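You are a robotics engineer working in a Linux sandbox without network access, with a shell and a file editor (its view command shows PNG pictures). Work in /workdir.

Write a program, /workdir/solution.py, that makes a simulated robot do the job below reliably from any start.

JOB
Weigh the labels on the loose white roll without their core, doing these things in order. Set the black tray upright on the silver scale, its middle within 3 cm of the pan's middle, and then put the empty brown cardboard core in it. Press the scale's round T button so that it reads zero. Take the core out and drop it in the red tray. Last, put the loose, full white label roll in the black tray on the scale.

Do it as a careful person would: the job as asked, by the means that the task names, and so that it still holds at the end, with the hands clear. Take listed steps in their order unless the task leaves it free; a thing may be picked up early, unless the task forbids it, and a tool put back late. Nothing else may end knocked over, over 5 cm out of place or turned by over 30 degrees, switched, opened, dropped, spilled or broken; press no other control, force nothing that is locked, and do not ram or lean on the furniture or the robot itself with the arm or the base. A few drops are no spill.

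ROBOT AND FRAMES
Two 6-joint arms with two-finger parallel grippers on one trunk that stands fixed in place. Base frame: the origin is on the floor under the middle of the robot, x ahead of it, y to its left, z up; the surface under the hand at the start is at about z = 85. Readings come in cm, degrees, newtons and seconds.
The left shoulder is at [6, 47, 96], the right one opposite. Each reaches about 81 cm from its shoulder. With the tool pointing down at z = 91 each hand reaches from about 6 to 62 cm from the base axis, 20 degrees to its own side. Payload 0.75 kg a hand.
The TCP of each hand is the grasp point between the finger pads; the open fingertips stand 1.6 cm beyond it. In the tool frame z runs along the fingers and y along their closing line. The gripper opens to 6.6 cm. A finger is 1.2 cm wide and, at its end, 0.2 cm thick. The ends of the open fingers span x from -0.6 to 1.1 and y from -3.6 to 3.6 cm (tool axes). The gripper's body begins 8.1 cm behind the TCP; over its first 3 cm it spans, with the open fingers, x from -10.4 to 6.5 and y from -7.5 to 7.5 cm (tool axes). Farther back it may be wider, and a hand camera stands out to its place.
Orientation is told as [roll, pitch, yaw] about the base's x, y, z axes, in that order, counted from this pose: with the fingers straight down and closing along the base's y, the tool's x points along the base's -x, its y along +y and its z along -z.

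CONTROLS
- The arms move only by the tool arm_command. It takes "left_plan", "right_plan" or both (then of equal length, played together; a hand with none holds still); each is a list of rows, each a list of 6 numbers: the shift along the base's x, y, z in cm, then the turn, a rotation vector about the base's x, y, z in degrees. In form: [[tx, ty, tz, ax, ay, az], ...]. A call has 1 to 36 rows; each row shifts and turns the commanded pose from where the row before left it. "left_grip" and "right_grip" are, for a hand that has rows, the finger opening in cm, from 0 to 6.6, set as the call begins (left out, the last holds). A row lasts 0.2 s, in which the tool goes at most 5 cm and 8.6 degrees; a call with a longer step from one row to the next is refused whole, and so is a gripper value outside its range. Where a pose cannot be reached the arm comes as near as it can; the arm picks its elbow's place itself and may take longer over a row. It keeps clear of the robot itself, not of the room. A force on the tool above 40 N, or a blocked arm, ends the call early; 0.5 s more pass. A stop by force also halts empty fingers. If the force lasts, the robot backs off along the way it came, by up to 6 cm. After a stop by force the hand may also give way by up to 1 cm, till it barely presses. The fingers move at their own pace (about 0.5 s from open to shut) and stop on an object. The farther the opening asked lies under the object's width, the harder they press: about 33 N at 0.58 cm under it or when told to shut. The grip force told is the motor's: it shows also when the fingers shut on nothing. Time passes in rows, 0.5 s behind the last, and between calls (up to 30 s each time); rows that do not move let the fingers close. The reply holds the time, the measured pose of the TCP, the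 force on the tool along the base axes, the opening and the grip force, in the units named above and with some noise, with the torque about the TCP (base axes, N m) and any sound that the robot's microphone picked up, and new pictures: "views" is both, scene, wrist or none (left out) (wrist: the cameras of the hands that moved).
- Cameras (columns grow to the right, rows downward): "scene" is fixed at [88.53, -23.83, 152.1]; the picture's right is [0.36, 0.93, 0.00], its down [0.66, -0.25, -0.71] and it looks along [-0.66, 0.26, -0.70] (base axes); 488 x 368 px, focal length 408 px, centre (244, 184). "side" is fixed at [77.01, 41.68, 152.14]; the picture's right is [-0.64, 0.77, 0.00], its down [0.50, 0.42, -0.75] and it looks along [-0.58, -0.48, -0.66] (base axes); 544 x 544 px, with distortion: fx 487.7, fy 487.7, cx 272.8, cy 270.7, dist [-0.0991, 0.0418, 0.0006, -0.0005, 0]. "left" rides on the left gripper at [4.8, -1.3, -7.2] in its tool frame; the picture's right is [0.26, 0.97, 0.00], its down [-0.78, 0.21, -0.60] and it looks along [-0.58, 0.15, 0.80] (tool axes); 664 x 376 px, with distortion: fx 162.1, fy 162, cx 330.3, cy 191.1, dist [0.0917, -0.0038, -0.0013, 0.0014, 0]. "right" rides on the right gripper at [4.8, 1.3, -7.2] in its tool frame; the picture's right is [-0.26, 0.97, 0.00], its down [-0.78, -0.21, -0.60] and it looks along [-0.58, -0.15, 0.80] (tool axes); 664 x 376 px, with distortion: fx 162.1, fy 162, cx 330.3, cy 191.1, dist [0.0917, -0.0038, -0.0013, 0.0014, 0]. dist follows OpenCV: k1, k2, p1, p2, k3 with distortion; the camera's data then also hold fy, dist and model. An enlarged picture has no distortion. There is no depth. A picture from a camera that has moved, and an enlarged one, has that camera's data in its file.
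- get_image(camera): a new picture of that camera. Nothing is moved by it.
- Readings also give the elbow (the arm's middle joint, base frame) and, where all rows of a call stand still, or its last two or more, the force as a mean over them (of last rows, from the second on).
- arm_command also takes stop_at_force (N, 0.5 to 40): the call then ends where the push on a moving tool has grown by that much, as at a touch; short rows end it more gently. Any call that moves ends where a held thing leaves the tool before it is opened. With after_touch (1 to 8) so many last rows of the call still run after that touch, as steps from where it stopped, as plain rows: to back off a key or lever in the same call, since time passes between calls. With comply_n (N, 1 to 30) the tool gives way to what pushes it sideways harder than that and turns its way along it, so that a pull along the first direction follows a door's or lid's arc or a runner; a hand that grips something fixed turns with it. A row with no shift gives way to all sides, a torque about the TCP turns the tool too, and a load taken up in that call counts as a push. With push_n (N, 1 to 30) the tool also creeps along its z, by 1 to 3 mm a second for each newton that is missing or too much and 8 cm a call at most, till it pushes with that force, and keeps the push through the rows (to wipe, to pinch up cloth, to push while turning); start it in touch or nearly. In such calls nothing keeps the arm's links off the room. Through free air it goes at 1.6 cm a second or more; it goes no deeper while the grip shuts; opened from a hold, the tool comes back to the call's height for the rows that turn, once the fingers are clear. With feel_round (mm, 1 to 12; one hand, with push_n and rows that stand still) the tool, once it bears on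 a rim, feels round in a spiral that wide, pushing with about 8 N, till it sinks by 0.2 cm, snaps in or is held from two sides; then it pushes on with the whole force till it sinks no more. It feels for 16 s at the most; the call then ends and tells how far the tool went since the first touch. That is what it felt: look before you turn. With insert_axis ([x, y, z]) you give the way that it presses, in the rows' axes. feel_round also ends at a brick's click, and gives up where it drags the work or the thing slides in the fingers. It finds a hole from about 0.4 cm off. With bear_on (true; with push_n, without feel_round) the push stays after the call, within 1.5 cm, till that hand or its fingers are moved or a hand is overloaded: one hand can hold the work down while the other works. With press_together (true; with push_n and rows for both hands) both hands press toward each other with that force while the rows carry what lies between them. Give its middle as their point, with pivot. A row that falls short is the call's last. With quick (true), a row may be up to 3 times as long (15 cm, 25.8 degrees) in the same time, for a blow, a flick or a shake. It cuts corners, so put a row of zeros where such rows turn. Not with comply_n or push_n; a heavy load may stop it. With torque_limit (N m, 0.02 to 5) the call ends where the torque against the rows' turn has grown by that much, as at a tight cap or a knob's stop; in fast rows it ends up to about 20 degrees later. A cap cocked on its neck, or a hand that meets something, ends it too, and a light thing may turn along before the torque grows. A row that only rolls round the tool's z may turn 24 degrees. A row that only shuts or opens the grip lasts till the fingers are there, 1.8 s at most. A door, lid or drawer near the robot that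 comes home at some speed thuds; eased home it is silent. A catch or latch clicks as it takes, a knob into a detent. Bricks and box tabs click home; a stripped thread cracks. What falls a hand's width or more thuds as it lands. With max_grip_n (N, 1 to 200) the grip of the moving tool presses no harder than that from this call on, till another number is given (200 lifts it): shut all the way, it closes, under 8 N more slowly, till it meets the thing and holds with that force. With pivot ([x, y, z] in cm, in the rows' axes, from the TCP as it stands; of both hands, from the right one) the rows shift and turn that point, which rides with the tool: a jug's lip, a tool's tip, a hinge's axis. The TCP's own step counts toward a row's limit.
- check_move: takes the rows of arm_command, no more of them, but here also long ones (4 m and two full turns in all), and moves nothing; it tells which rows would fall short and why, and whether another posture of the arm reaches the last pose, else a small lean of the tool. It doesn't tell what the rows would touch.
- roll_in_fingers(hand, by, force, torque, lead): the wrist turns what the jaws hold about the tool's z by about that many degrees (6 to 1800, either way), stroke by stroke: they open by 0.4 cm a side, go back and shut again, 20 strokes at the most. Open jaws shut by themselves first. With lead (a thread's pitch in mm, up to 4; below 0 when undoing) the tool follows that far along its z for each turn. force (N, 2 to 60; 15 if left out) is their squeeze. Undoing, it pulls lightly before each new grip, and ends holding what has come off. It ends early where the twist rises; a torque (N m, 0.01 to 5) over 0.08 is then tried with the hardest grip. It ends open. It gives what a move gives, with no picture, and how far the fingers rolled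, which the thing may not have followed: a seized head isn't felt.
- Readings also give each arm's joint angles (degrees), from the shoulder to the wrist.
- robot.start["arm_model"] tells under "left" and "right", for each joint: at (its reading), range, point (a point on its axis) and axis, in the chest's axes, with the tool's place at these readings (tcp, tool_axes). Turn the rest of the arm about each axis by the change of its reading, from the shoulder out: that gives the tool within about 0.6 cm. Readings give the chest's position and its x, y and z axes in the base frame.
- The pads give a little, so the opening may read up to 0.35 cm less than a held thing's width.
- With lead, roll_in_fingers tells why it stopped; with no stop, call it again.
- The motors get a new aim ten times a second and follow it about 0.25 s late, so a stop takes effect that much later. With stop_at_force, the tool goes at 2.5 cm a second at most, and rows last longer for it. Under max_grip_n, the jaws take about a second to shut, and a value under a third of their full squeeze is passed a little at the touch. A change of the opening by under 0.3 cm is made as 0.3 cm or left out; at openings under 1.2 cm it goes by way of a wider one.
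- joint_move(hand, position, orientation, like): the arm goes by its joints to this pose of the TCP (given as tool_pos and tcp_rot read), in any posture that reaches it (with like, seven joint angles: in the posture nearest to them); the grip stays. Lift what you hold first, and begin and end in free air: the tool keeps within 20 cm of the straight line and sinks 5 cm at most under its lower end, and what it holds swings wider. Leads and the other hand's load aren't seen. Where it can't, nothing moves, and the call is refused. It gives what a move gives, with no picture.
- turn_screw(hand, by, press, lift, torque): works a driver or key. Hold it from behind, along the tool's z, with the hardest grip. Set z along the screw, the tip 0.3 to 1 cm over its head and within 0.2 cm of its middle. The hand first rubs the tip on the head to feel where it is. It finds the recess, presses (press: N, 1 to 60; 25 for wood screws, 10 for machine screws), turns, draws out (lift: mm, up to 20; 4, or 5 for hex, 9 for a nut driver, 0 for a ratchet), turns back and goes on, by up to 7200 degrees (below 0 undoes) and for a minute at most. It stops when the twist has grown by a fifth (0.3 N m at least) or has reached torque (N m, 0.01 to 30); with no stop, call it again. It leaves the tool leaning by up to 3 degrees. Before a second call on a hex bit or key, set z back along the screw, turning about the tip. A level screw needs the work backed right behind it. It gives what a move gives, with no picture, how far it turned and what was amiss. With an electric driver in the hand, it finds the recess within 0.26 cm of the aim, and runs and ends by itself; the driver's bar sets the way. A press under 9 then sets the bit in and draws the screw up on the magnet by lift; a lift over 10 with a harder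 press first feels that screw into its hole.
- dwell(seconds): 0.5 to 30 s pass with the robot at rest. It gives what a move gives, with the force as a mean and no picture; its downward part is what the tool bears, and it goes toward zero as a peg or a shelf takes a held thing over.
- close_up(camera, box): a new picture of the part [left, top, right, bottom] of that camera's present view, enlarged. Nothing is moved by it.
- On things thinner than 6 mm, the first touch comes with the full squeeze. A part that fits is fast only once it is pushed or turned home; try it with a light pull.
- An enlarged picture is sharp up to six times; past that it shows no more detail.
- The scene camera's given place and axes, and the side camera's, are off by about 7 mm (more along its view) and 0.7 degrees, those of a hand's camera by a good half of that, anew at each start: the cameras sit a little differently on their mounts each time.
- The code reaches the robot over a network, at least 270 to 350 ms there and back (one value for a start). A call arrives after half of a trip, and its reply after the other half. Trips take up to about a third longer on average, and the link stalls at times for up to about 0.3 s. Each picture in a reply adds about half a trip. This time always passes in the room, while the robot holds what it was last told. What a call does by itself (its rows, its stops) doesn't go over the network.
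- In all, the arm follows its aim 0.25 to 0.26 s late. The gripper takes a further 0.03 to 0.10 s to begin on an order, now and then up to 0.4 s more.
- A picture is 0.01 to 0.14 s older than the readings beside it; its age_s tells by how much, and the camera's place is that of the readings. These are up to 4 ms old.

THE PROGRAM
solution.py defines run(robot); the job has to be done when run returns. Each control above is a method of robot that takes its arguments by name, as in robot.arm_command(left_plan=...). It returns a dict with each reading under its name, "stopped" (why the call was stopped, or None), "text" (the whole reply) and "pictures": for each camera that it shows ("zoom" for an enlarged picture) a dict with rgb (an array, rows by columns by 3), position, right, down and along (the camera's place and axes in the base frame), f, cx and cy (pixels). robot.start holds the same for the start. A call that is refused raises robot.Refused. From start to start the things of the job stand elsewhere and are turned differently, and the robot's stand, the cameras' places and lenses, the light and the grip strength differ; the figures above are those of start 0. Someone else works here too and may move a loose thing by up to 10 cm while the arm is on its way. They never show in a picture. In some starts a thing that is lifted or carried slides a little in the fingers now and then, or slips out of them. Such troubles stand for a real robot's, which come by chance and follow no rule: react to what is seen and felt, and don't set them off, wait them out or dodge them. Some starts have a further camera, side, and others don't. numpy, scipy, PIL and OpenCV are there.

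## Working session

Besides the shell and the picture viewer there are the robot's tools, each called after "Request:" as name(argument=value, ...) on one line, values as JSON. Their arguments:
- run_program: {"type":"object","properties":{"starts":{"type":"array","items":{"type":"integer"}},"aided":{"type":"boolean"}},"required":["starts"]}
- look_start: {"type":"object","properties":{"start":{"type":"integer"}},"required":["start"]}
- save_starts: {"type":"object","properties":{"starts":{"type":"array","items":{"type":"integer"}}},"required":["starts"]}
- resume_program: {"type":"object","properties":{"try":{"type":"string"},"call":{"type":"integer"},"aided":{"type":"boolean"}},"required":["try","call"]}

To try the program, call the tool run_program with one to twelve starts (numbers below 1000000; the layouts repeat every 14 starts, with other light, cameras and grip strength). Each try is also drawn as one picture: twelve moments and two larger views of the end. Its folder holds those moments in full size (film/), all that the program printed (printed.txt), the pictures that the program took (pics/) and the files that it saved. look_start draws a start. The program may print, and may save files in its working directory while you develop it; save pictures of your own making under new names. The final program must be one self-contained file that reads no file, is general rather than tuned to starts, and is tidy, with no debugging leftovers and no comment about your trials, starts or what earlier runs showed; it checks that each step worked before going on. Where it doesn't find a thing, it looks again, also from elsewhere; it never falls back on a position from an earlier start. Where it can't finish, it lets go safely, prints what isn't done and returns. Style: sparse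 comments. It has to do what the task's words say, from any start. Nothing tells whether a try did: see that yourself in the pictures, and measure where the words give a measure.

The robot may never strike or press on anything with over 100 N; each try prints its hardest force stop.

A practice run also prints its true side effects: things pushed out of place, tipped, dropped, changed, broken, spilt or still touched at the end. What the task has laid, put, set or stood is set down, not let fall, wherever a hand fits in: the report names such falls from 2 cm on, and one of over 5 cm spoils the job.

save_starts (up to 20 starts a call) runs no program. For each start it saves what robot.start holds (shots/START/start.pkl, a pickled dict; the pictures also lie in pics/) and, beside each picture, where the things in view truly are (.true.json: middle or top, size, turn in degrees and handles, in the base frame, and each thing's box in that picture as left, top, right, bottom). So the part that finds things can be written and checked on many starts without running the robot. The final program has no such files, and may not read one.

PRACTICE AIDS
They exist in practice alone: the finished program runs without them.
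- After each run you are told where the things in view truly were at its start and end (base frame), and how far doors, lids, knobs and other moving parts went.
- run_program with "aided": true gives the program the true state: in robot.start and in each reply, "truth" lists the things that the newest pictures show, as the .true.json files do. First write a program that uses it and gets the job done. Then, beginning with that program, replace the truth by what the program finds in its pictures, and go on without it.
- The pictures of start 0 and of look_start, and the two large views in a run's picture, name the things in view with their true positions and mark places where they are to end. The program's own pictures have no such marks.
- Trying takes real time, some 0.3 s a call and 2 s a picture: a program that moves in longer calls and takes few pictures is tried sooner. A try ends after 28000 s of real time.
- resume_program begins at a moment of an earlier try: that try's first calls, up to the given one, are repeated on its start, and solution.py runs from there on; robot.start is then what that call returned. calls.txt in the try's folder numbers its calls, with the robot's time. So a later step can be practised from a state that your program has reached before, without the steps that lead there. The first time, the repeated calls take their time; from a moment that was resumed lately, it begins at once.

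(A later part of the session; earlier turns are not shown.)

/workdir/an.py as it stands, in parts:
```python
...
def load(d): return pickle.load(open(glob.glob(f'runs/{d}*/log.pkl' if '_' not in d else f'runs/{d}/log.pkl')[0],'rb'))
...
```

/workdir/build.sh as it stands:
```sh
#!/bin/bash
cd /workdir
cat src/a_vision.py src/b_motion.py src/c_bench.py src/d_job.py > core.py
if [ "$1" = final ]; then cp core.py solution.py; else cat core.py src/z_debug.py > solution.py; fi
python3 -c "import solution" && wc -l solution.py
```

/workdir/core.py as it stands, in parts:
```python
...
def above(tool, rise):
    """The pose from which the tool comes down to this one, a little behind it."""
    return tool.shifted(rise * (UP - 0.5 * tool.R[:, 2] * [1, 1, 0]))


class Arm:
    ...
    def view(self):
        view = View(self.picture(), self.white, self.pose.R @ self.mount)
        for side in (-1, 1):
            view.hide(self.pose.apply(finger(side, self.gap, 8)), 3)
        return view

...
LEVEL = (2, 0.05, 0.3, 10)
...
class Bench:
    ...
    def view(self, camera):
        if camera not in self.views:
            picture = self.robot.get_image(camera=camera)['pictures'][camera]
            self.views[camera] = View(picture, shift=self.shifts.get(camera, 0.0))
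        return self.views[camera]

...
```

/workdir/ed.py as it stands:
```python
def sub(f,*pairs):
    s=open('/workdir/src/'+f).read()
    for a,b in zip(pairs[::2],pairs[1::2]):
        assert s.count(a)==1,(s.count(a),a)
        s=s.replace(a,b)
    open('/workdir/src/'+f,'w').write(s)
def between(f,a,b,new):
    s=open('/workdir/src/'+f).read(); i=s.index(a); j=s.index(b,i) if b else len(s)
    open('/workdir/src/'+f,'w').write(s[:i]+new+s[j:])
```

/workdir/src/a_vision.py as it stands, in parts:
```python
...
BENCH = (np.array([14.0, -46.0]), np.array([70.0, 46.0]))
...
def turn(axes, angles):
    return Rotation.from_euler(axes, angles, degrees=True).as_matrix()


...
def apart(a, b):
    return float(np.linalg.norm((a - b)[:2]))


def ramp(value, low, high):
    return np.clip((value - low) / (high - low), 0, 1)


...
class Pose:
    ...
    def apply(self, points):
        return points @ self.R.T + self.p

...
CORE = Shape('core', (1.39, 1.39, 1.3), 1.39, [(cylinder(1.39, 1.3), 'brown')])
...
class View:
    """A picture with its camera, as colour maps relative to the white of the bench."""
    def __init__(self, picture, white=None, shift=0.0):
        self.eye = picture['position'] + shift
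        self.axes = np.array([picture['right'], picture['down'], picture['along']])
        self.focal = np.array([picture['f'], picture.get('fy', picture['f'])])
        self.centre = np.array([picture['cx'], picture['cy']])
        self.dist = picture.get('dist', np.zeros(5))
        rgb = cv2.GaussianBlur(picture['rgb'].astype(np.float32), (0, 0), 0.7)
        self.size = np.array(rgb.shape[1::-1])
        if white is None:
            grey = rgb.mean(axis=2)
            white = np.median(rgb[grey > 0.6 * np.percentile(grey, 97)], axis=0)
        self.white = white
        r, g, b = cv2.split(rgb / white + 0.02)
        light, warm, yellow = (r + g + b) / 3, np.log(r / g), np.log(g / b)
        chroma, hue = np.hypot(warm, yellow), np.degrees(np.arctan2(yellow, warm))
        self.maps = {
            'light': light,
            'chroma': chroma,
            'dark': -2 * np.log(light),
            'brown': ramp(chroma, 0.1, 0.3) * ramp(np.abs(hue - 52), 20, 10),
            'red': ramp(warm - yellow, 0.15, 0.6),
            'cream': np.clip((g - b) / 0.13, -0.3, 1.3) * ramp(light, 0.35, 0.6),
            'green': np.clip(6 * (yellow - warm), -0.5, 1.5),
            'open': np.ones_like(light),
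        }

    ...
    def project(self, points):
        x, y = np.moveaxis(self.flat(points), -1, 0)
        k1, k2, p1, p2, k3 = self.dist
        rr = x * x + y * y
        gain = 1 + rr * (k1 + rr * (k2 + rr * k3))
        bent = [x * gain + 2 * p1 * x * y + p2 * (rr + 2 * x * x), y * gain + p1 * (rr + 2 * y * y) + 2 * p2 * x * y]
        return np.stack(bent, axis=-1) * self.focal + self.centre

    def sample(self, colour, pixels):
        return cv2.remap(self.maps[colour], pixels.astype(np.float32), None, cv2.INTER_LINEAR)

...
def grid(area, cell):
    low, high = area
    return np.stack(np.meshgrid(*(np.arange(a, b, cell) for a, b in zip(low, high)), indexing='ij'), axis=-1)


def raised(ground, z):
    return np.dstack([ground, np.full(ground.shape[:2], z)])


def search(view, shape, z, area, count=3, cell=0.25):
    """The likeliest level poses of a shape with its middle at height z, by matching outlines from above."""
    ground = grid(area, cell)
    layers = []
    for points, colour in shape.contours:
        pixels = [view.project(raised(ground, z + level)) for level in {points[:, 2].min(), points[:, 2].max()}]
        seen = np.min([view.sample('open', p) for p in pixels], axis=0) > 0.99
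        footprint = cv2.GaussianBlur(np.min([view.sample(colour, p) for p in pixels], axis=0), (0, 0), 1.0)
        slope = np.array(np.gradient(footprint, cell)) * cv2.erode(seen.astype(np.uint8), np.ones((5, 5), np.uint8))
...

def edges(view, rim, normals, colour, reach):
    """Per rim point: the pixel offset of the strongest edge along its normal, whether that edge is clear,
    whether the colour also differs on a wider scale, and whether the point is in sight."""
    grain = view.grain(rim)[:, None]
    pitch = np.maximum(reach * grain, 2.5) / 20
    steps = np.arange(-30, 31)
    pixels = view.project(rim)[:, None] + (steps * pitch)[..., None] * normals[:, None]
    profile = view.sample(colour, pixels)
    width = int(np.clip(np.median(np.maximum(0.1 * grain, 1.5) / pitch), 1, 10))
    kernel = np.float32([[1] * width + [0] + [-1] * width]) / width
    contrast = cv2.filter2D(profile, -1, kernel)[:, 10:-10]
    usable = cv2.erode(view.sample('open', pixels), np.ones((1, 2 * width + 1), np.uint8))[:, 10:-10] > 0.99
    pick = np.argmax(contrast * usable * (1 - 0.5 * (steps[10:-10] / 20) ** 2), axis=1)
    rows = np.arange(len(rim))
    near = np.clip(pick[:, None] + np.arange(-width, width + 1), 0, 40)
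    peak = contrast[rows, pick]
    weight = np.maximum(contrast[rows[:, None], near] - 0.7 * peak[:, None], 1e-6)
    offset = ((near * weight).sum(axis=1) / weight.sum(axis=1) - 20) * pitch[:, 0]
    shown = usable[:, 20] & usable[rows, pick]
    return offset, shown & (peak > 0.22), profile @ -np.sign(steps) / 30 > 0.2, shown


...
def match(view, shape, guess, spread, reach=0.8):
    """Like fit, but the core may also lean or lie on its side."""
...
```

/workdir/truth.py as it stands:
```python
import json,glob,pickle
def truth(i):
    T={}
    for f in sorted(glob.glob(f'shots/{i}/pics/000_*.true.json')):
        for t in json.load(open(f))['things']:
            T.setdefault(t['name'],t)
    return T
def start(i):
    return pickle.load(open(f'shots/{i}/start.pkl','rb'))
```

```bash
cd /workdir && python3 - <<'E'
from ed import *
sub('a_vision.py',"ramp(chroma, 0.1, 0.3)","ramp(chroma, 0.16, 0.3)")
between('a_vision.py','def search','def edges','''def outline_scores(view, shape, ground, z, cell):
    """For each yaw, how well the shape's outlines match the picture as redrawn from above."""
    layers = []
    for points, colour in shape.contours:
        pixels = [view.project(raised(ground, z + level)) for level in {points[:, 2].min(), points[:, 2].max()}]
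        seen = np.min([view.sample('open', p) for p in pixels], axis=0) > 0.99
        footprint = cv2.GaussianBlur(np.min([view.sample(colour, p) for p in pixels], axis=0), (0, 0), 1.0)
        slope = np.array(np.gradient(footprint, cell)) * cv2.erode(seen.astype(np.uint8), np.ones((5, 5), np.uint8))
        layers.append((points[:36], (slope / np.hypot(np.hypot(*slope), 0.35)).astype(np.float32)))
    for yaw in shape.yaws:
        score = 0
        for points, slope in layers:
            rim = (points @ turn('z', yaw).T)[:, :2] / cell
            sides = np.roll(rim, -1, axis=0) - rim
            half = int(np.abs(rim).max()) + 2
            cells = (rim[:, None] + np.linspace(0, 1, 60)[:, None] * sides[:, None]).round().astype(int) + half
            inward = sides[:, ::-1] * [-1, 1] / np.linalg.norm(sides, axis=1).sum() / 60
            kernel = np.zeros((2 * half + 1, 2 * half + 1, 2), np.float32)
            np.add.at(kernel, (cells[..., 0], cells[..., 1]), inward[:, None])
            score += sum(cv2.filter2D(slope[k], -1, kernel[..., k], borderType=cv2.BORDER_CONSTANT) for k in (0, 1))
        yield score / len(layers)


def blob_scores(view, shape, ground, z, cell):
    """How much the shape's colour stands out in a spot of its size, whichever way up it lies."""
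    colour = view.sample(shape.contours[0][1], view.project(raised(ground, z)))
    spot, around = (cv2.GaussianBlur(colour, (0, 0), k * shape.half[0] / cell) for k in (0.6, 2.2))
    yield 1.5 * (spot - around)


def search(view, shape, z, area, count=3, cell=0.25):
    """The likeliest level poses of a shape with its middle at height z."""
    ground = grid(area, cell)
    scores = np.array(list((blob_scores if shape is CORE else outline_scores)(view, shape, ground, z, cell)))
    best, found = scores.max(axis=0), []
    while len(found) < count and best.max() > 0.25:
        i, j = np.unravel_index(best.argmax(), best.shape)
        found.append((best[i, j], Pose(np.r_[ground[i, j], z], turn('z', shape.yaws[scores[:, i, j].argmax()]))))
        best[np.linalg.norm(ground - ground[i, j], axis=2) < 3] = 0
    return found


''')
E
./build.sh; cat > t6.py <<'E'
from core import *
from truth import *
np.set_printoptions(precision=2,suppress=True,linewidth=200)
G=[];B=[];bad=[]
for i in range(60):
    s=start(i); T=truth(i); c=np.array(T['empty label core']['centre']); ro=np.array(T['spare label roll']['centre'])
    for cam in('scene','side'):
        v=View(s['pictures'][cam]); C=[(sc,p) for sc,p in search(v,CORE,86.3,BENCH,6) if apart(p.p,ro)>4.5]
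        g=[k for k,(sc,p) in enumerate(C) if apart(p.p,c)<4]
        if g: G.append((C[g[0]][0],g[0]))
        if not g or g[0]>0: bad.append((i,cam,g[:1]))
        B+=[sc for sc,p in C if apart(p.p,c)>=4][:1]
print(np.percentile(G,[0,5,25,50,100],axis=0).T,len(B),np.percentile(B,[50,90,100]),bad)
from an import *
import glob
for d in glob.glob('runs/00[89]*'):
    L=load(d[5:])
    for i,f in enumerate(L):
        if f['kind']=='fit' and 'register' in f['tag']:
            v,_=view(L,f); p=Pose(*f['pose']); o=[]
            for x in(-2.6,-1.3,0,1.3,2.6): o.append(match(v,CORE,Pose(p.apply(np.array([x,0,.3]))),LEVEL)[1])
            print(d,'capacitors as core',np.array(o))
L=load('009_start6')
for i in (232,246,260,288,323,199,189):
    f=L[i]; v,_=view(L,f); print(i,round(match(v,CORE,Pose(*f['guess']),f['spread'],f['reach'])[1],2))
for i in (229,230): print([(round(s,2),q.p[:2]) for s,q in search(view(L,L[i])[0],CORE,86.3,BENCH,4)])
E
python3 t6.py
```

```text
929 solution.py
[[0.29 0.47 0.77 0.97 1.05]
 [0.   0.   0.   0.   2.  ]] 89 [0.32 0.54 1.06] [(1, 'side', [1]), (9, 'scene', [1]), (9, 'side', [2]), (15, 'scene', [1]), (29, 'side', [1])]
runs/009_start9 capacitors as core [0.52 0.39 0.48 0.34 0.26]
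runs/009_start9 capacitors as core [0.54 0.54 0.52 0.6  0.26]
runs/008_start1 capacitors as core [0.24 0.55 0.33 0.38 0.38]
runs/008_start1 capacitors as core [0.46 0.23 0.37 0.23 0.37]
runs/009_start6 capacitors as core [0.29 0.37 0.53 0.36 0.33]
runs/009_start6 capacitors as core [0.44 0.45 0.39 0.4  0.18]
runs/009_start12 capacitors as core [0.53 0.46 0.55 0.48 0.28]
runs/009_start12 capacitors as core [0.3  0.51 0.55 0.53 0.55]
232 0.13
246 0.46
260 0.26
288 0.55
323 0.84
199 0.9
189 0.89
[(np.float32(1.0), array([ 32.5, -27.5])), (np.float32(0.83), array([32.75,  5.25])), (np.float32(0.37), array([ 56.25, -26.75])), (np.float32(0.28), array([ 49.75, -28.5 ]))]
[(np.float32(0.9), array([ 33.75, -26.25])), (np.float32(0.83), array([32.25,  6.75])), (np.float32(0.5), array([ 53. , -23.5])), (np.float32(0.42), array([ 53.25, -20.5 ]))]
```

```bash
cd /workdir && cat build.sh && wc -l src/*.py && cat src/a_vision.py
```

```text
#!/bin/bash
cd /workdir
cat src/a_vision.py src/b_motion.py src/c_bench.py src/d_job.py > core.py
if [ "$1" = final ]; then cp core.py solution.py; else cat core.py src/z_debug.py > solution.py; fi
python3 -c "import solution" && wc -l solution.py
  343 src/a_vision.py
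  136 src/b_motion.py
  166 src/c_bench.py
  222 src/d_job.py
   62 src/z_debug.py
  929 total
"""Tare a scale with a tray and an empty core, then weigh the full label roll in that tray.

Lengths are in cm and angles in degrees.
"""
from dataclasses import dataclass, field

import cv2
import numpy as np
from scipy.spatial.transform import Rotation

TABLE = 85.0
TRAY_FLOOR = 0.35
WALL = 0.25
UP = np.array([0.0, 0.0, 1.0])
BENCH = (np.array([14.0, -46.0]), np.array([70.0, 46.0]))


# Geometry

def turn(axes, angles):
    return Rotation.from_euler(axes, angles, degrees=True).as_matrix()


def heading(angle):
    return np.array([np.cos(np.radians(angle)), np.sin(np.radians(angle)), 0.0])


def bearing(vector):
    return np.degrees(np.arctan2(vector[1], vector[0]))


def wrap(angle, period=360.0):
    return (angle + period / 2) % period - period / 2


def apart(a, b):
    return float(np.linalg.norm((a - b)[:2]))


def ramp(value, low, high):
    return np.clip((value - low) / (high - low), 0, 1)


@dataclass
class Pose:
    p: np.ndarray
    R: np.ndarray = field(default_factory=lambda: np.eye(3))

    def __matmul__(self, other):
        return Pose(self.apply(other.p), self.R @ other.R)

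    def apply(self, points):
        return points @ self.R.T + self.p

    def inverse(self):
        return Pose(-self.p @ self.R, self.R.T)

    def shifted(self, shift):
        return Pose(self.p + shift, self.R)

    def stepped(self, step):
        return Pose(self.p + step[:3], Rotation.from_rotvec(step[3:], degrees=True).as_matrix() @ self.R)

    def step_to(self, other):
        return np.r_[other.p - self.p, Rotation.from_matrix(other.R @ self.R.T).as_rotvec(degrees=True)]

    @property
    def yaw(self):
        return bearing(self.R[:, 0])

    @property
    def tilt(self):
        return np.degrees(np.arccos(min(1.0, abs(self.R[2, 2]))))


def loop(half_x, half_y, radius, z=0.0, centre=(0.0, 0.0)):
    """A rounded rectangle."""
    angles = np.radians(np.arange(5, 360, 10))
    rays = np.c_[np.cos(angles), np.sin(angles)]
    points = rays * radius + np.sign(rays) * [half_x - radius, half_y - radius] + centre
    return np.c_[points, np.full(len(points), z)]


def ring(radius, z, centre=(0.0, 0.0)):
    return loop(radius, radius, radius, z, centre)


def cylinder(radius, half_height):
    return np.vstack([ring(radius, half_height), ring(radius, -half_height)])


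def finger(side, opening, length):
    """Corners, in the tool frame, of the wedge that ends a finger."""
    return np.array([[x, side * (opening / 2 + y), 1.6 - up] for up in (0, length)
                     for x in (-0.25 - 0.17 * up, 0.73 + 0.2 * up) for y in (0, 0.22 + 0.43 * up)])


@dataclass(eq=False)
class Shape:
    """A thing's half sizes and its convex contours, each with the colour that is stronger inside it."""
    name: str
    half: tuple
    corner: float
    contours: list
    yaws: range = range(1)
    hollow: bool = False

    def beyond(self, pose, points):
        """How far points lie outside the footprint; negative within it."""
        q = np.abs((points - pose.p) @ turn('z', pose.yaw))[..., :2] - self.half[:2] + self.corner
        return np.linalg.norm(np.maximum(q, 0), axis=-1) + np.minimum(q.max(axis=-1), 0) - self.corner

    def distance(self, pose, points):
        across, above = self.beyond(pose, points), points[..., 2] - pose.p[2] - self.half[2]
        if self.hollow:
            across = np.maximum(across, -across - WALL)
        return np.hypot(np.maximum(across, 0), np.maximum(above, 0)) + np.minimum(np.maximum(across, above), 0)


BUTTON = np.array([-8.6, -5.5, 1.2])
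DISPLAY = np.array([-8.6, 0.0, 0.95])
DISPLAY_HALF = np.array([1.22, 3.0])
PAN = np.array([1.8, 0.0, 0.9])
TRAY_HULL = np.vstack([loop(5.5, 4.0, 0.8, 1.0), loop(5.35, 3.85, 0.8, -0.95)])

TRAY = Shape('black tray', (5.5, 4.0, 1.1), 0.8, [(TRAY_HULL, 'dark')], range(0, 180, 10), True)
BIN = Shape('red tray', (5.5, 4.0, 1.1), 0.8, [(TRAY_HULL, 'red')], range(0, 180, 10), True)
CORE = Shape('core', (1.39, 1.39, 1.3), 1.39, [(cylinder(1.39, 1.3), 'brown')])
ROLL = Shape('label roll', (2.4, 2.4, 1.3), 2.4, [(ring(2.4, 1.3), 'cream'), (ring(1.25, 1.3), 'dark')])
SCALE = Shape('scale', (11.0, 8.5, 0.9), 2.0,
              [(ring(0.9, 1.1, BUTTON[:2]), 'dark'), (loop(*DISPLAY_HALF, 0.02, DISPLAY[2], DISPLAY[:2]), 'green')],
              range(-90, 91, 6))


# Pictures

class View:
    """A picture with its camera, as colour maps relative to the white of the bench."""

    def __init__(self, picture, white=None, shift=0.0):
        self.eye = picture['position'] + shift
        self.axes = np.array([picture['right'], picture['down'], picture['along']])
        self.focal = np.array([picture['f'], picture.get('fy', picture['f'])])
        self.centre = np.array([picture['cx'], picture['cy']])
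        self.dist = picture.get('dist', np.zeros(5))
        rgb = cv2.GaussianBlur(picture['rgb'].astype(np.float32), (0, 0), 0.7)
        self.size = np.array(rgb.shape[1::-1])
        if white is None:
            grey = rgb.mean(axis=2)
            white = np.median(rgb[grey > 0.6 * np.percentile(grey, 97)], axis=0)
        self.white = white
        r, g, b = cv2.split(rgb / white + 0.02)
        light, warm, yellow = (r + g + b) / 3, np.log(r / g), np.log(g / b)
        chroma, hue = np.hypot(warm, yellow), np.degrees(np.arctan2(yellow, warm))
        self.maps = {
            'light': light,
            'chroma': chroma,
            'dark': -2 * np.log(light),
            'brown': ramp(chroma, 0.16, 0.3) * ramp(np.abs(hue - 52), 20, 10),
            'red': ramp(warm - yellow, 0.15, 0.6),
            'cream': np.clip((g - b) / 0.13, -0.3, 1.3) * ramp(light, 0.35, 0.6),
            'green': np.clip(6 * (yellow - warm), -0.5, 1.5),
            'open': np.ones_like(light),
        }

    def flat(self, points):
        local = (points - self.eye) @ self.axes.T
        return local[..., :2] / np.maximum(local[..., 2:], 0.3 * np.linalg.norm(local, axis=-1, keepdims=True))

    def project(self, points):
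        x, y = np.moveaxis(self.flat(points), -1, 0)
        k1, k2, p1, p2, k3 = self.dist
        rr = x * x + y * y
        gain = 1 + rr * (k1 + rr * (k2 + rr * k3))
        bent = [x * gain + 2 * p1 * x * y + p2 * (rr + 2 * x * x), y * gain + p1 * (rr + 2 * y * y) + 2 * p2 * x * y]
        return np.stack(bent, axis=-1) * self.focal + self.centre

    def sample(self, colour, pixels):
        return cv2.remap(self.maps[colour], pixels.astype(np.float32), None, cv2.INTER_LINEAR)

    def grain(self, points):
        """Pixels to the centimetre at these points."""
        return self.focal[0] / np.maximum((points - self.eye) @ self.axes[2], 2.0)

    def at_height(self, point, z):
        return self.eye + (point - self.eye) * (z - self.eye[2]) / (point[2] - self.eye[2])

    def outline(self, points, spacing):
        """Evenly spaced points on the silhouette of a convex body, and their outward normals in the picture."""
        hull = points[cv2.convexHull(self.flat(points).astype(np.float32), returnPoints=False)[:, 0]]
        hull = np.vstack([hull, hull[:1]])
        arc = np.r_[0, np.cumsum(np.linalg.norm(np.diff(hull, axis=0), axis=1))]
        stops = np.arange(spacing / 2, arc[-1], spacing)
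        before, rim, after = (np.stack([np.interp((stops + d) % arc[-1], arc, c) for c in hull.T], axis=1)
                              for d in (-0.05, 0, 0.05))
        along = self.project(after) - self.project(before)
        along /= np.linalg.norm(along, axis=1, keepdims=True) + 1e-9
        return rim, along[:, ::-1] * [1, -1]

    def silhouette(self, points, grow=0):
        mask = np.zeros(self.size[::-1], np.uint8)
        corners = np.clip(self.project(self.outline(points, 0.3)[0]), -5000, 5000).round().astype(np.int32)
        cv2.fillPoly(mask, [corners], 1)
        return cv2.dilate(mask, np.ones((2 * grow + 1,) * 2, np.uint8)) > 0

    def hide(self, points, grow=2):
        self.maps['open'][self.silhouette(points, grow)] = 0


def grid(area, cell):
    low, high = area
    return np.stack(np.meshgrid(*(np.arange(a, b, cell) for a, b in zip(low, high)), indexing='ij'), axis=-1)


def raised(ground, z):
    return np.dstack([ground, np.full(ground.shape[:2], z)])


def outline_scores(view, shape, ground, z, cell):
    """For each yaw, how well the shape's outlines match the picture as redrawn from above."""
    layers = []
    for points, colour in shape.contours:
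        pixels = [view.project(raised(ground, z + level)) for level in {points[:, 2].min(), points[:, 2].max()}]
        seen = np.min([view.sample('open', p) for p in pixels], axis=0) > 0.99
        footprint = cv2.GaussianBlur(np.min([view.sample(colour, p) for p in pixels], axis=0), (0, 0), 1.0)
        slope = np.array(np.gradient(footprint, cell)) * cv2.erode(seen.astype(np.uint8), np.ones((5, 5), np.uint8))
        layers.append((points[:36], (slope / np.hypot(np.hypot(*slope), 0.35)).astype(np.float32)))
    for yaw in shape.yaws:
        score = 0
        for points, slope in layers:
            rim = (points @ turn('z', yaw).T)[:, :2] / cell
            sides = np.roll(rim, -1, axis=0) - rim
            half = int(np.abs(rim).max()) + 2
            cells = (rim[:, None] + np.linspace(0, 1, 60)[:, None] * sides[:, None]).round().astype(int) + half
            inward = sides[:, ::-1] * [-1, 1] / np.linalg.norm(sides, axis=1).sum() / 60
            kernel = np.zeros((2 * half + 1, 2 * half + 1, 2), np.float32)
            np.add.at(kernel, (cells[..., 0], cells[..., 1]), inward[:, None])
            score += sum(cv2.filter2D(slope[k], -1, kernel[..., k], borderType=cv2.BORDER_CONSTANT) for k in (0, 1))
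        yield score / len(layers)


def blob_scores(view, shape, ground, z, cell):
    """How much the shape's colour stands out in a spot of its size, whichever way up it lies."""
    colour = view.sample(shape.contours[0][1], view.project(raised(ground, z)))
    spot, around = (cv2.GaussianBlur(colour, (0, 0), k * shape.half[0] / cell) for k in (0.6, 2.2))
    yield 1.5 * (spot - around)


def search(view, shape, z, area, count=3, cell=0.25):
    """The likeliest level poses of a shape with its middle at height z."""
    ground = grid(area, cell)
    scores = np.array(list((blob_scores if shape is CORE else outline_scores)(view, shape, ground, z, cell)))
    best, found = scores.max(axis=0), []
    while len(found) < count and best.max() > 0.25:
        i, j = np.unravel_index(best.argmax(), best.shape)
        found.append((best[i, j], Pose(np.r_[ground[i, j], z], turn('z', shape.yaws[scores[:, i, j].argmax()]))))
        best[np.linalg.norm(ground - ground[i, j], axis=2) < 3] = 0
    return found


def edges(view, rim, normals, colour, reach):
    """Per rim point: the pixel offset of the strongest edge along its normal, whether that edge is clear,
    whether the colour also differs on a wider scale, and whether the point is in sight."""
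    grain = view.grain(rim)[:, None]
    pitch = np.maximum(reach * grain, 2.5) / 20
    steps = np.arange(-30, 31)
    pixels = view.project(rim)[:, None] + (steps * pitch)[..., None] * normals[:, None]
    profile = view.sample(colour, pixels)
    width = int(np.clip(np.median(np.maximum(0.1 * grain, 1.5) / pitch), 1, 10))
    kernel = np.float32([[1] * width + [0] + [-1] * width]) / width
    contrast = cv2.filter2D(profile, -1, kernel)[:, 10:-10]
    usable = cv2.erode(view.sample('open', pixels), np.ones((1, 2 * width + 1), np.uint8))[:, 10:-10] > 0.99
    pick = np.argmax(contrast * usable * (1 - 0.5 * (steps[10:-10] / 20) ** 2), axis=1)
    rows = np.arange(len(rim))
    near = np.clip(pick[:, None] + np.arange(-width, width + 1), 0, 40)
    peak = contrast[rows, pick]
    weight = np.maximum(contrast[rows[:, None], near] - 0.7 * peak[:, None], 1e-6)
    offset = ((near * weight).sum(axis=1) / weight.sum(axis=1) - 20) * pitch[:, 0]
    shown = usable[:, 20] & usable[rows, pick]
    return offset, shown & (peak > 0.22), profile @ -np.sign(steps) / 30 > 0.2, shown


def fit(view, shape, guess, spread, reach=0.8):
    """Fit a shape's contours to the picture. Spread is the doubt in (place, height, tilt, yaw).

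    Returns the pose and the share of the contours that the picture confirms.
    """
    place, height, tilt, yaw = spread
    prior = 1 / np.array([place, place, height, tilt, tilt, yaw]) ** 2
    pose = guess
    for span in reach * np.array([1, 0.7, 0.5, 0.35, 0.25, 0.25]):
        parts = []
        for points, colour in shape.contours:
            rim, normals = view.outline(pose.apply(points), np.ptp(points[:, 0]) / 25 + 0.05)
            parts.append((rim, normals, *edges(view, rim, normals, colour, span), np.full(len(rim), len(parts))))
        rim, normals, offset, clear, solid, shown, contour = map(np.concatenate, zip(*parts))
        if clear.sum() < 10:
            return guess, 0.0
        grain = view.grain(rim)
        local, pixels = pose.inverse().apply(rim), view.project(rim)
        jacobian = np.stack([((view.project(pose.stepped(0.01 * axis).apply(local)) - pixels) * normals).sum(axis=1)
                             for axis in np.eye(6)], axis=1) / 0.01 / grain[:, None]
        miss, step = offset / grain, np.zeros(6)
        for _ in range(5):
            weight = clear / (1 + ((miss - jacobian @ step) / (0.25 * span)) ** 2) ** 2 * 8 / len(rim) / 0.025 ** 2
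            step = np.linalg.solve(jacobian.T @ (weight[:, None] * jacobian) + np.diag(prior),
                                   jacobian.T @ (weight * miss) - prior * guess.step_to(pose))
        pose = pose.stepped(step)
    agrees = clear & solid & (np.abs(miss - jacobian @ step) < np.maximum(0.1, 0.8 / grain))
    counted = np.maximum(np.bincount(contour, shown), 0.7 * np.bincount(contour))
    return pose, float(np.mean(np.bincount(contour, agrees) / counted))


def best_of(fits):
    return max(fits, key=lambda found: found[1])


def match(view, shape, guess, spread, reach=0.8):
    """Like fit, but the core may also lean or lie on its side."""
    fits = [fit(view, shape, guess, spread, reach)]
    if shape is CORE and fits[0][1] < 0.6:
        fits += [fit(view, shape, Pose(guess.p, turn('yz', [tilt, yaw])), (*spread[:2], 25, 25), reach)
                 for tilt, circle in ((40, 360), (90, 180)) for yaw in range(0, circle, 45)]
    return best_of(fits)


def shows_zero(view, scale):
    """Whether the scale's display reads zero; None if it cannot be made out."""
    cell = 0.04
    up, along = np.meshgrid(*(np.arange(h - 0.15, 0.15 - h, -cell) for h in DISPLAY_HALF), indexing='ij')
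    light = view.sample('light', view.project(scale.apply(DISPLAY + np.dstack([up, along, 0 * up]))))
    ink, paper = np.percentile(light, [3, 70])
    if ink > 0.7 * paper:
        return None
    contours, tree = cv2.findContours((light < (ink + paper) / 2).astype(np.uint8), cv2.RETR_CCOMP,
                                      cv2.CHAIN_APPROX_SIMPLE)
    boxes = np.array([cv2.boundingRect(contour) for contour in contours]) * cell
    parents = tree[0, :, 3]
    glyphs = sorted(np.flatnonzero((parents < 0) & (boxes[:, 3] > 0.9)), key=lambda k: boxes[k, 0])
    if len(glyphs) < 2:
        return None
    width, height = boxes[glyphs[0], 2:]
    return bool(len(glyphs) == 2 and width < height and np.any(boxes[parents == glyphs[0], 3] > 0.55 * height))
```

```bash
cd /workdir && cat src/b_motion.py src/c_bench.py
```

```text
# Arms

LINK, WRIST = 30.3, 20.0
STILL = np.zeros(6)
DOWN = np.diag([-1.0, 1.0, -1.0])
PINCH = np.array([0.24, 0.0, 0.6])
TIP = np.array([0.5, 0.0, 1.6])
HAND_BODY = np.array([[6.5, y, -8.1] for y in (-3, 0, 3)] + [[2, y, -8.1] for y in (-7.5, 7.5)])


class Trouble(Exception):
    """A step did not go as planned; the hand has to withdraw and look again."""


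def aimed(azimuth, lean):
    """Tool axes with the fingers pointing down and, by the lean, forward along the azimuth."""
    return turn('yz', [-lean, azimuth]) @ DOWN


def above(tool, rise):
    """The pose from which the tool comes down to this one, a little behind it."""
    return tool.shifted(rise * (UP - 0.5 * tool.R[:, 2] * [1, 1, 0]))


class Arm:
    """An arm and its camera. Moves lead the big joints by their sag and by the play that friction leaves in them."""

    def __init__(self, robot, name):
        self.robot, self.name, self.state = robot, name, robot.start
        self.shoulder = np.add(robot.start['arm_model'][name]['point'][1], robot.start['chest position'])
        self.side = np.sign(self.shoulder[1])
        self.slack = np.zeros(3)
        self.mount, self.white = np.zeros(3), None

    @property
    def pose(self):
        return Pose(np.array(self.state[f'{self.name}_tool_pos']),
                    turn('xyz', self.state[f'{self.name}_tcp_rot']) @ DOWN)

    @property
    def gap(self):
        return self.state[f'{self.name}_finger_gap']

    def posture(self, tool):
        """The waist, shoulder and elbow angles for a tool pose, and the wrist's distance from the shoulder."""
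        wrist = tool.p - WRIST * tool.R[:, 2] - self.shoulder
        span = np.linalg.norm(wrist)
        rise, fold = np.degrees([np.arcsin(wrist[2] / span), np.arccos(min(1.0, span / 2 / LINK))])
        return np.array([bearing(wrist), rise + fold, -2 * fold]), span

    def strain(self, tool):
        """A cost that grows toward full stretch, a straight or sharply bent wrist and a hand turned aside."""
        (waist, upper, elbow), span = self.posture(tool)
        bend = np.degrees(np.arccos(turn('yz', [-upper - elbow, waist])[:, 0] @ tool.R[:, 2]))
        if span > 2 * LINK - 0.5 or bend > 100:
            return np.inf
        azimuth = bearing(tool.R[:, 2])
        excess = [(span - 57) / 1.5, (22 - bend) / 7, (abs(azimuth) - 50) / 30, abs(wrap(azimuth - waist)) / 70]
        return np.sum(np.maximum(excess, 0) ** 2)

    def lead(self, tool):
        (waist, upper, _), _ = self.posture(tool)
        across = heading(waist - 90)
        elbow = self.shoulder + LINK * turn('yz', [-upper, waist])[:, 0]
        twists = [np.r_[np.radians(np.cross(axis, tool.p - point)), axis]
                  for axis, point in ((UP, self.shoulder), (across, self.shoulder), (across, elbow))]
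        reach = apart(tool.p, self.shoulder)
        play, sag = np.array([0.2, 0.3 + 0.044 * reach, 1.1]), np.array([0, 0.022 * reach, 0])
        return (0.4 * play * self.slack + sag) @ twists

    def send(self, rows, **options):
        for first in range(0, len(rows), 36):
            plan = np.array(rows[first:first + 36]).tolist()
            self.state = self.robot.arm_command(**{f'{self.name}_plan': plan}, **options)
            if self.state['stopped']:
                raise Trouble(self.state['stopped'])

    def move(self, *stops, pace=2.5):
        """Go straight from stop to stop, at so many centimetres a row."""
        tool, rows = self.pose, []
        for stop in stops:
            step = tool.step_to(stop)
            count = int(max(np.linalg.norm(step[:3]) / pace, np.linalg.norm(step[3:]) / 5)) + 1
            for _ in range(count):
                row, after = step / count - self.lead(tool), tool.stepped(step / count)
                self.slack = np.clip(self.slack + (self.posture(after)[0] - self.posture(tool)[0]) / 0.15, -1, 1)
                tool = after
                row += self.lead(tool)
                parts = int(max(np.linalg.norm(row[:3]) / 4.8, np.linalg.norm(row[3:]) / 8.4)) + 1
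                rows += [row / parts] * parts
        self.send(rows)

    def settle(self, tool, tolerance=0.25, pace=1.2):
        """Go to a pose and correct by the readings."""
        before = np.inf
        for _ in range(5):
            miss = self.pose.step_to(tool)
            off = np.linalg.norm(miss[:3])
            if off < tolerance and np.linalg.norm(miss[3:]) < 2:
                return
            if -miss[2] > max(0.8, 0.9 * before):
                break
            before = off
            self.move(tool, pace=pace)
        if np.linalg.norm(self.pose.p - tool.p) > tolerance + 0.5:
            raise Trouble(f'the {self.name} hand did not get where it was sent')

    def grip(self, opening, force=200):
        self.send([STILL] * (3 if opening else 7), **{f'{self.name}_grip': min(opening, 6.6)}, max_grip_n=force)

    def picture(self):
        self.send([STILL], views='wrist')
        return self.state['pictures'][self.name]

    def view(self):
        view = View(self.picture(), self.white, self.pose.R @ self.mount)
        for side in (-1, 1):
            view.hide(self.pose.apply(finger(side, self.gap, 8)), 3)
        return view

    def calibrate(self):
        """Find how the camera sits on its mount, from the open fingertips in its picture."""
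        view, tool = View(self.picture()), self.pose
        tips = Shape('fingertips', (), 0, [(finger(side, self.gap, 2.3), 'dark') for side in (-1, 1)])
        rim, normals = map(np.vstack, zip(*(view.outline(tool.apply(points), 0.25) for points, _ in tips.contours)))
        shifts = np.mgrid[-1.6:1.7:0.2, -1.6:1.7:0.2, -1.8:1.9:0.3].reshape(3, -1).T
        pixels = view.project(rim + shifts[:, None])
        contrast = np.clip(view.sample('dark', pixels - 2 * normals) - view.sample('dark', pixels + 2 * normals), -1, 1)
        seen, share = fit(view, tips, tool.shifted(shifts[contrast.mean(axis=1).argmax()]), (1, 1, 0.2, 0.2), 0.4)
        self.mount, self.white = (tool.p - seen.p) @ tool.R, view.white
        return share > 0.55

    def park(self):
        self.move(Pose(np.array([24, 33 * self.side, TABLE + 19]), aimed(-20 * self.side, 5)), pace=3.5)


# Keeping track of the things

LOOKALIKE = {TRAY: BIN, CORE: ROLL}
LEVEL = (2, 0.05, 0.3, 10)
FREE = (2, 0.8, 5, 10)


def level(shape, pose):
    return Pose(pose.p, turn('z', pose.yaw if len(shape.yaws) > 1 else 0))


class Bench:
    """Where the things are, as the first fixed camera sees them; a hand reaches them at that place plus offset."""

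    def __init__(self, robot, arms):
        self.robot, self.arms = robot, arms
        self.things, self.views, self.shifts = {}, {}, {}
        self.offset = np.zeros(3)
        self.cameras = [camera for camera in ('scene', 'side') if camera in robot.start['pictures']]

    def view(self, camera):
        if camera not in self.views:
            picture = self.robot.get_image(camera=camera)['pictures'][camera]
            self.views[camera] = View(picture, shift=self.shifts.get(camera, 0.0))
        return self.views[camera]

    def zoom(self, camera, shape, pose):
        view, points = self.view(camera), pose.apply(np.vstack([points for points, _ in shape.contours]))
        pixels = view.project(points)
        margin = 2.5 * view.grain(points).mean()
        low, high = (np.clip(p, 0, view.size).astype(int) for p in (pixels.min(0) - margin, pixels.max(0) + margin))
        if np.any(high - low < 12):
            return view
        reply = self.robot.close_up(camera=camera, box=np.r_[low, high].tolist())
        return View(reply['pictures']['zoom'], view.white, self.shifts.get(camera, 0.0))

    def register(self):
        """Correct the fixed cameras' places by the red tray: its size gives their height, its place ties them."""
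        for camera in self.cameras:
            view, height = self.view(camera), TABLE + BIN.half[2]
            for _, guess in search(view, BIN, height, BENCH, 1):
                seen, share = fit(self.zoom(camera, BIN, guess), BIN, guess, (5, 5, 0.5, 10))
                if share > 0.6:
                    self.things.setdefault(BIN, level(BIN, Pose(view.at_height(seen.p, height), seen.R)))
                    self.shifts[camera] = self.things[BIN].p - seen.p

    def floors(self, shape):
        """What a thing may stand on, from the top down, with the height of that surface."""
        bases = {CORE: (TRAY, SCALE, BIN), ROLL: (TRAY, SCALE, BIN), TRAY: (SCALE,)}.get(shape, ())
        return [(base, self.things[base].p[2] + (TRAY_FLOOR - base.half[2] if base.hollow else base.half[2]))
                for base in bases if base in self.things]

    def floor(self, shape, point):
        return next((z for base, z in self.floors(shape) if base.beyond(self.things[base], point) < 0), TABLE)

    def rest(self, view, shape, pose):
        """Slide a sighting along its line of sight till it stands on something."""
        for z in [z for _, z in self.floors(shape)] + [TABLE]:
            point = view.at_height(pose.p, z + shape.half[2])
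            if self.floor(shape, point) >= z:
                break
        return level(shape, Pose(point, pose.R))

    def candidates(self, view, shape):
        other = self.things.get(LOOKALIKE.get(shape))
        for score, guess in search(view, shape, TABLE + shape.half[2], BENCH, 4):
            guess = self.rest(view, shape, guess)
            if score > 0.3 and (other is None or apart(guess.p, other.p) > 1.2 * shape.half[0]):
                yield guess

    def sightings(self, shape):
        for camera in self.cameras:
            view = self.view(camera)
            for guess in self.candidates(view, shape):
                pose, share = match(self.zoom(camera, shape, guess), shape, guess, LEVEL)
                yield self.rest(view, shape, pose), share

    def unmoved(self, shape):
        known = self.things.get(shape)
        for camera in self.cameras if known else ():
            pose, share = fit(self.view(camera), shape, known, LEVEL, 0.5)
            if share > 0.5 and apart(pose.p, known.p) < 0.4 and abs(wrap(level(shape, pose).yaw - known.yaw)) < 4:
                return True
        return False

    def find(self, shape):
        """Bring a thing's place up to date by the fixed cameras; False if they do not show it."""
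        if self.unmoved(shape):
            return True
        found, best = None, 0.42
        for pose, share in self.sightings(shape):
            found, best = best_of([(found, best), (pose, share)])
            if best > 0.7:
                break
        if found:
            self.things[shape] = found
        return found is not None

    def hunt(self, shape):
        """Look for a thing with the hands' cameras, from several places."""
        for arm in self.arms:
            for x, y in ((30, 24), (38, 22), (34, 6), (40, 8)):
                arm.move(Pose(np.array([x, y * arm.side, TABLE + 19]), aimed(-10 * arm.side, 10)))
                view = arm.view()
                view.eye = view.eye - self.offset
                for guess in self.candidates(view, shape):
                    pose, share = match(view, shape, guess, (3, 1.5, 5, 10), 1.0)
                    if share > 0.7:
                        self.things[shape] = self.rest(view, shape, pose)
                        arm.park()
                        return True
            arm.park()
        return False

    def survey(self, *shapes):
        self.views.clear()
        for shape in shapes:
            if not (self.find(shape) or self.hunt(shape)):
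                raise Trouble(f'the {shape.name} was not found')

    def confirm(self, shape):
        """Make sure that nobody has moved a thing since the last look."""
        before = self.things[shape]
        self.views.clear()
        self.find(shape)
        if apart(self.things[shape].p, before.p) > 1.5:
            raise Trouble(f'the {shape.name} has moved')

    def spot(self, view, shape, expected, doubt):
        """A thing's pose in a hand's picture, or None unless it lies within doubt of where it is expected."""
        pose, share = match(view, shape, expected, FREE)
        if share < 0.65:
            area = (expected.p[:2] - doubt - 12, expected.p[:2] + doubt + 12)
            for _, guess in search(view, shape, expected.p[2], area):
                guess = Pose(guess.p, turn('z', wrap(guess.yaw - expected.yaw, 180)) @ expected.R)
                if apart(guess.p, expected.p) < doubt + 1:
                    pose, share = best_of([(pose, share), match(view, shape, guess, FREE, 1.0)])
        return pose if share > 0.5 and apart(pose.p, expected.p) < doubt else None

    def holds(self, container, shape):
        return container.beyond(self.things[container], self.things[shape].p) < -0.6 * shape.half[0]

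    def crowding(self, points, but=None):
        """A cost for points that come near the known things."""
        gaps = [shape.distance(pose, points).min() for shape, pose in self.things.items() if shape is not but]
        return np.sum(np.maximum(1.3 - np.array(gaps), 0) ** 2) * 4

    def headroom(self, shape, point):
        """The height at which a carried thing's middle safely passes this point."""
        radius = np.hypot(*np.subtract(shape.half[:2], shape.corner)) + shape.corner
        tops = [pose.p[2] + other.half[2] - 0.5 * max(0, other.beyond(pose, point) - radius - 1.5)
                for other, pose in self.things.items() if other is not shape]
        return max(TABLE + 1, *tops) + 2 + shape.half[2]

    def display(self):
        """What the fixed cameras make of the display: zero, not zero or None."""
        self.views.clear()
        for camera in self.cameras:
            scale = self.things[SCALE]
            near = self.zoom(camera, SCALE, scale)
            zero = shows_zero(near, fit(near, SCALE, scale, LEVEL, 1.0)[0])
            if zero is not None:
                return zero
        return None
```

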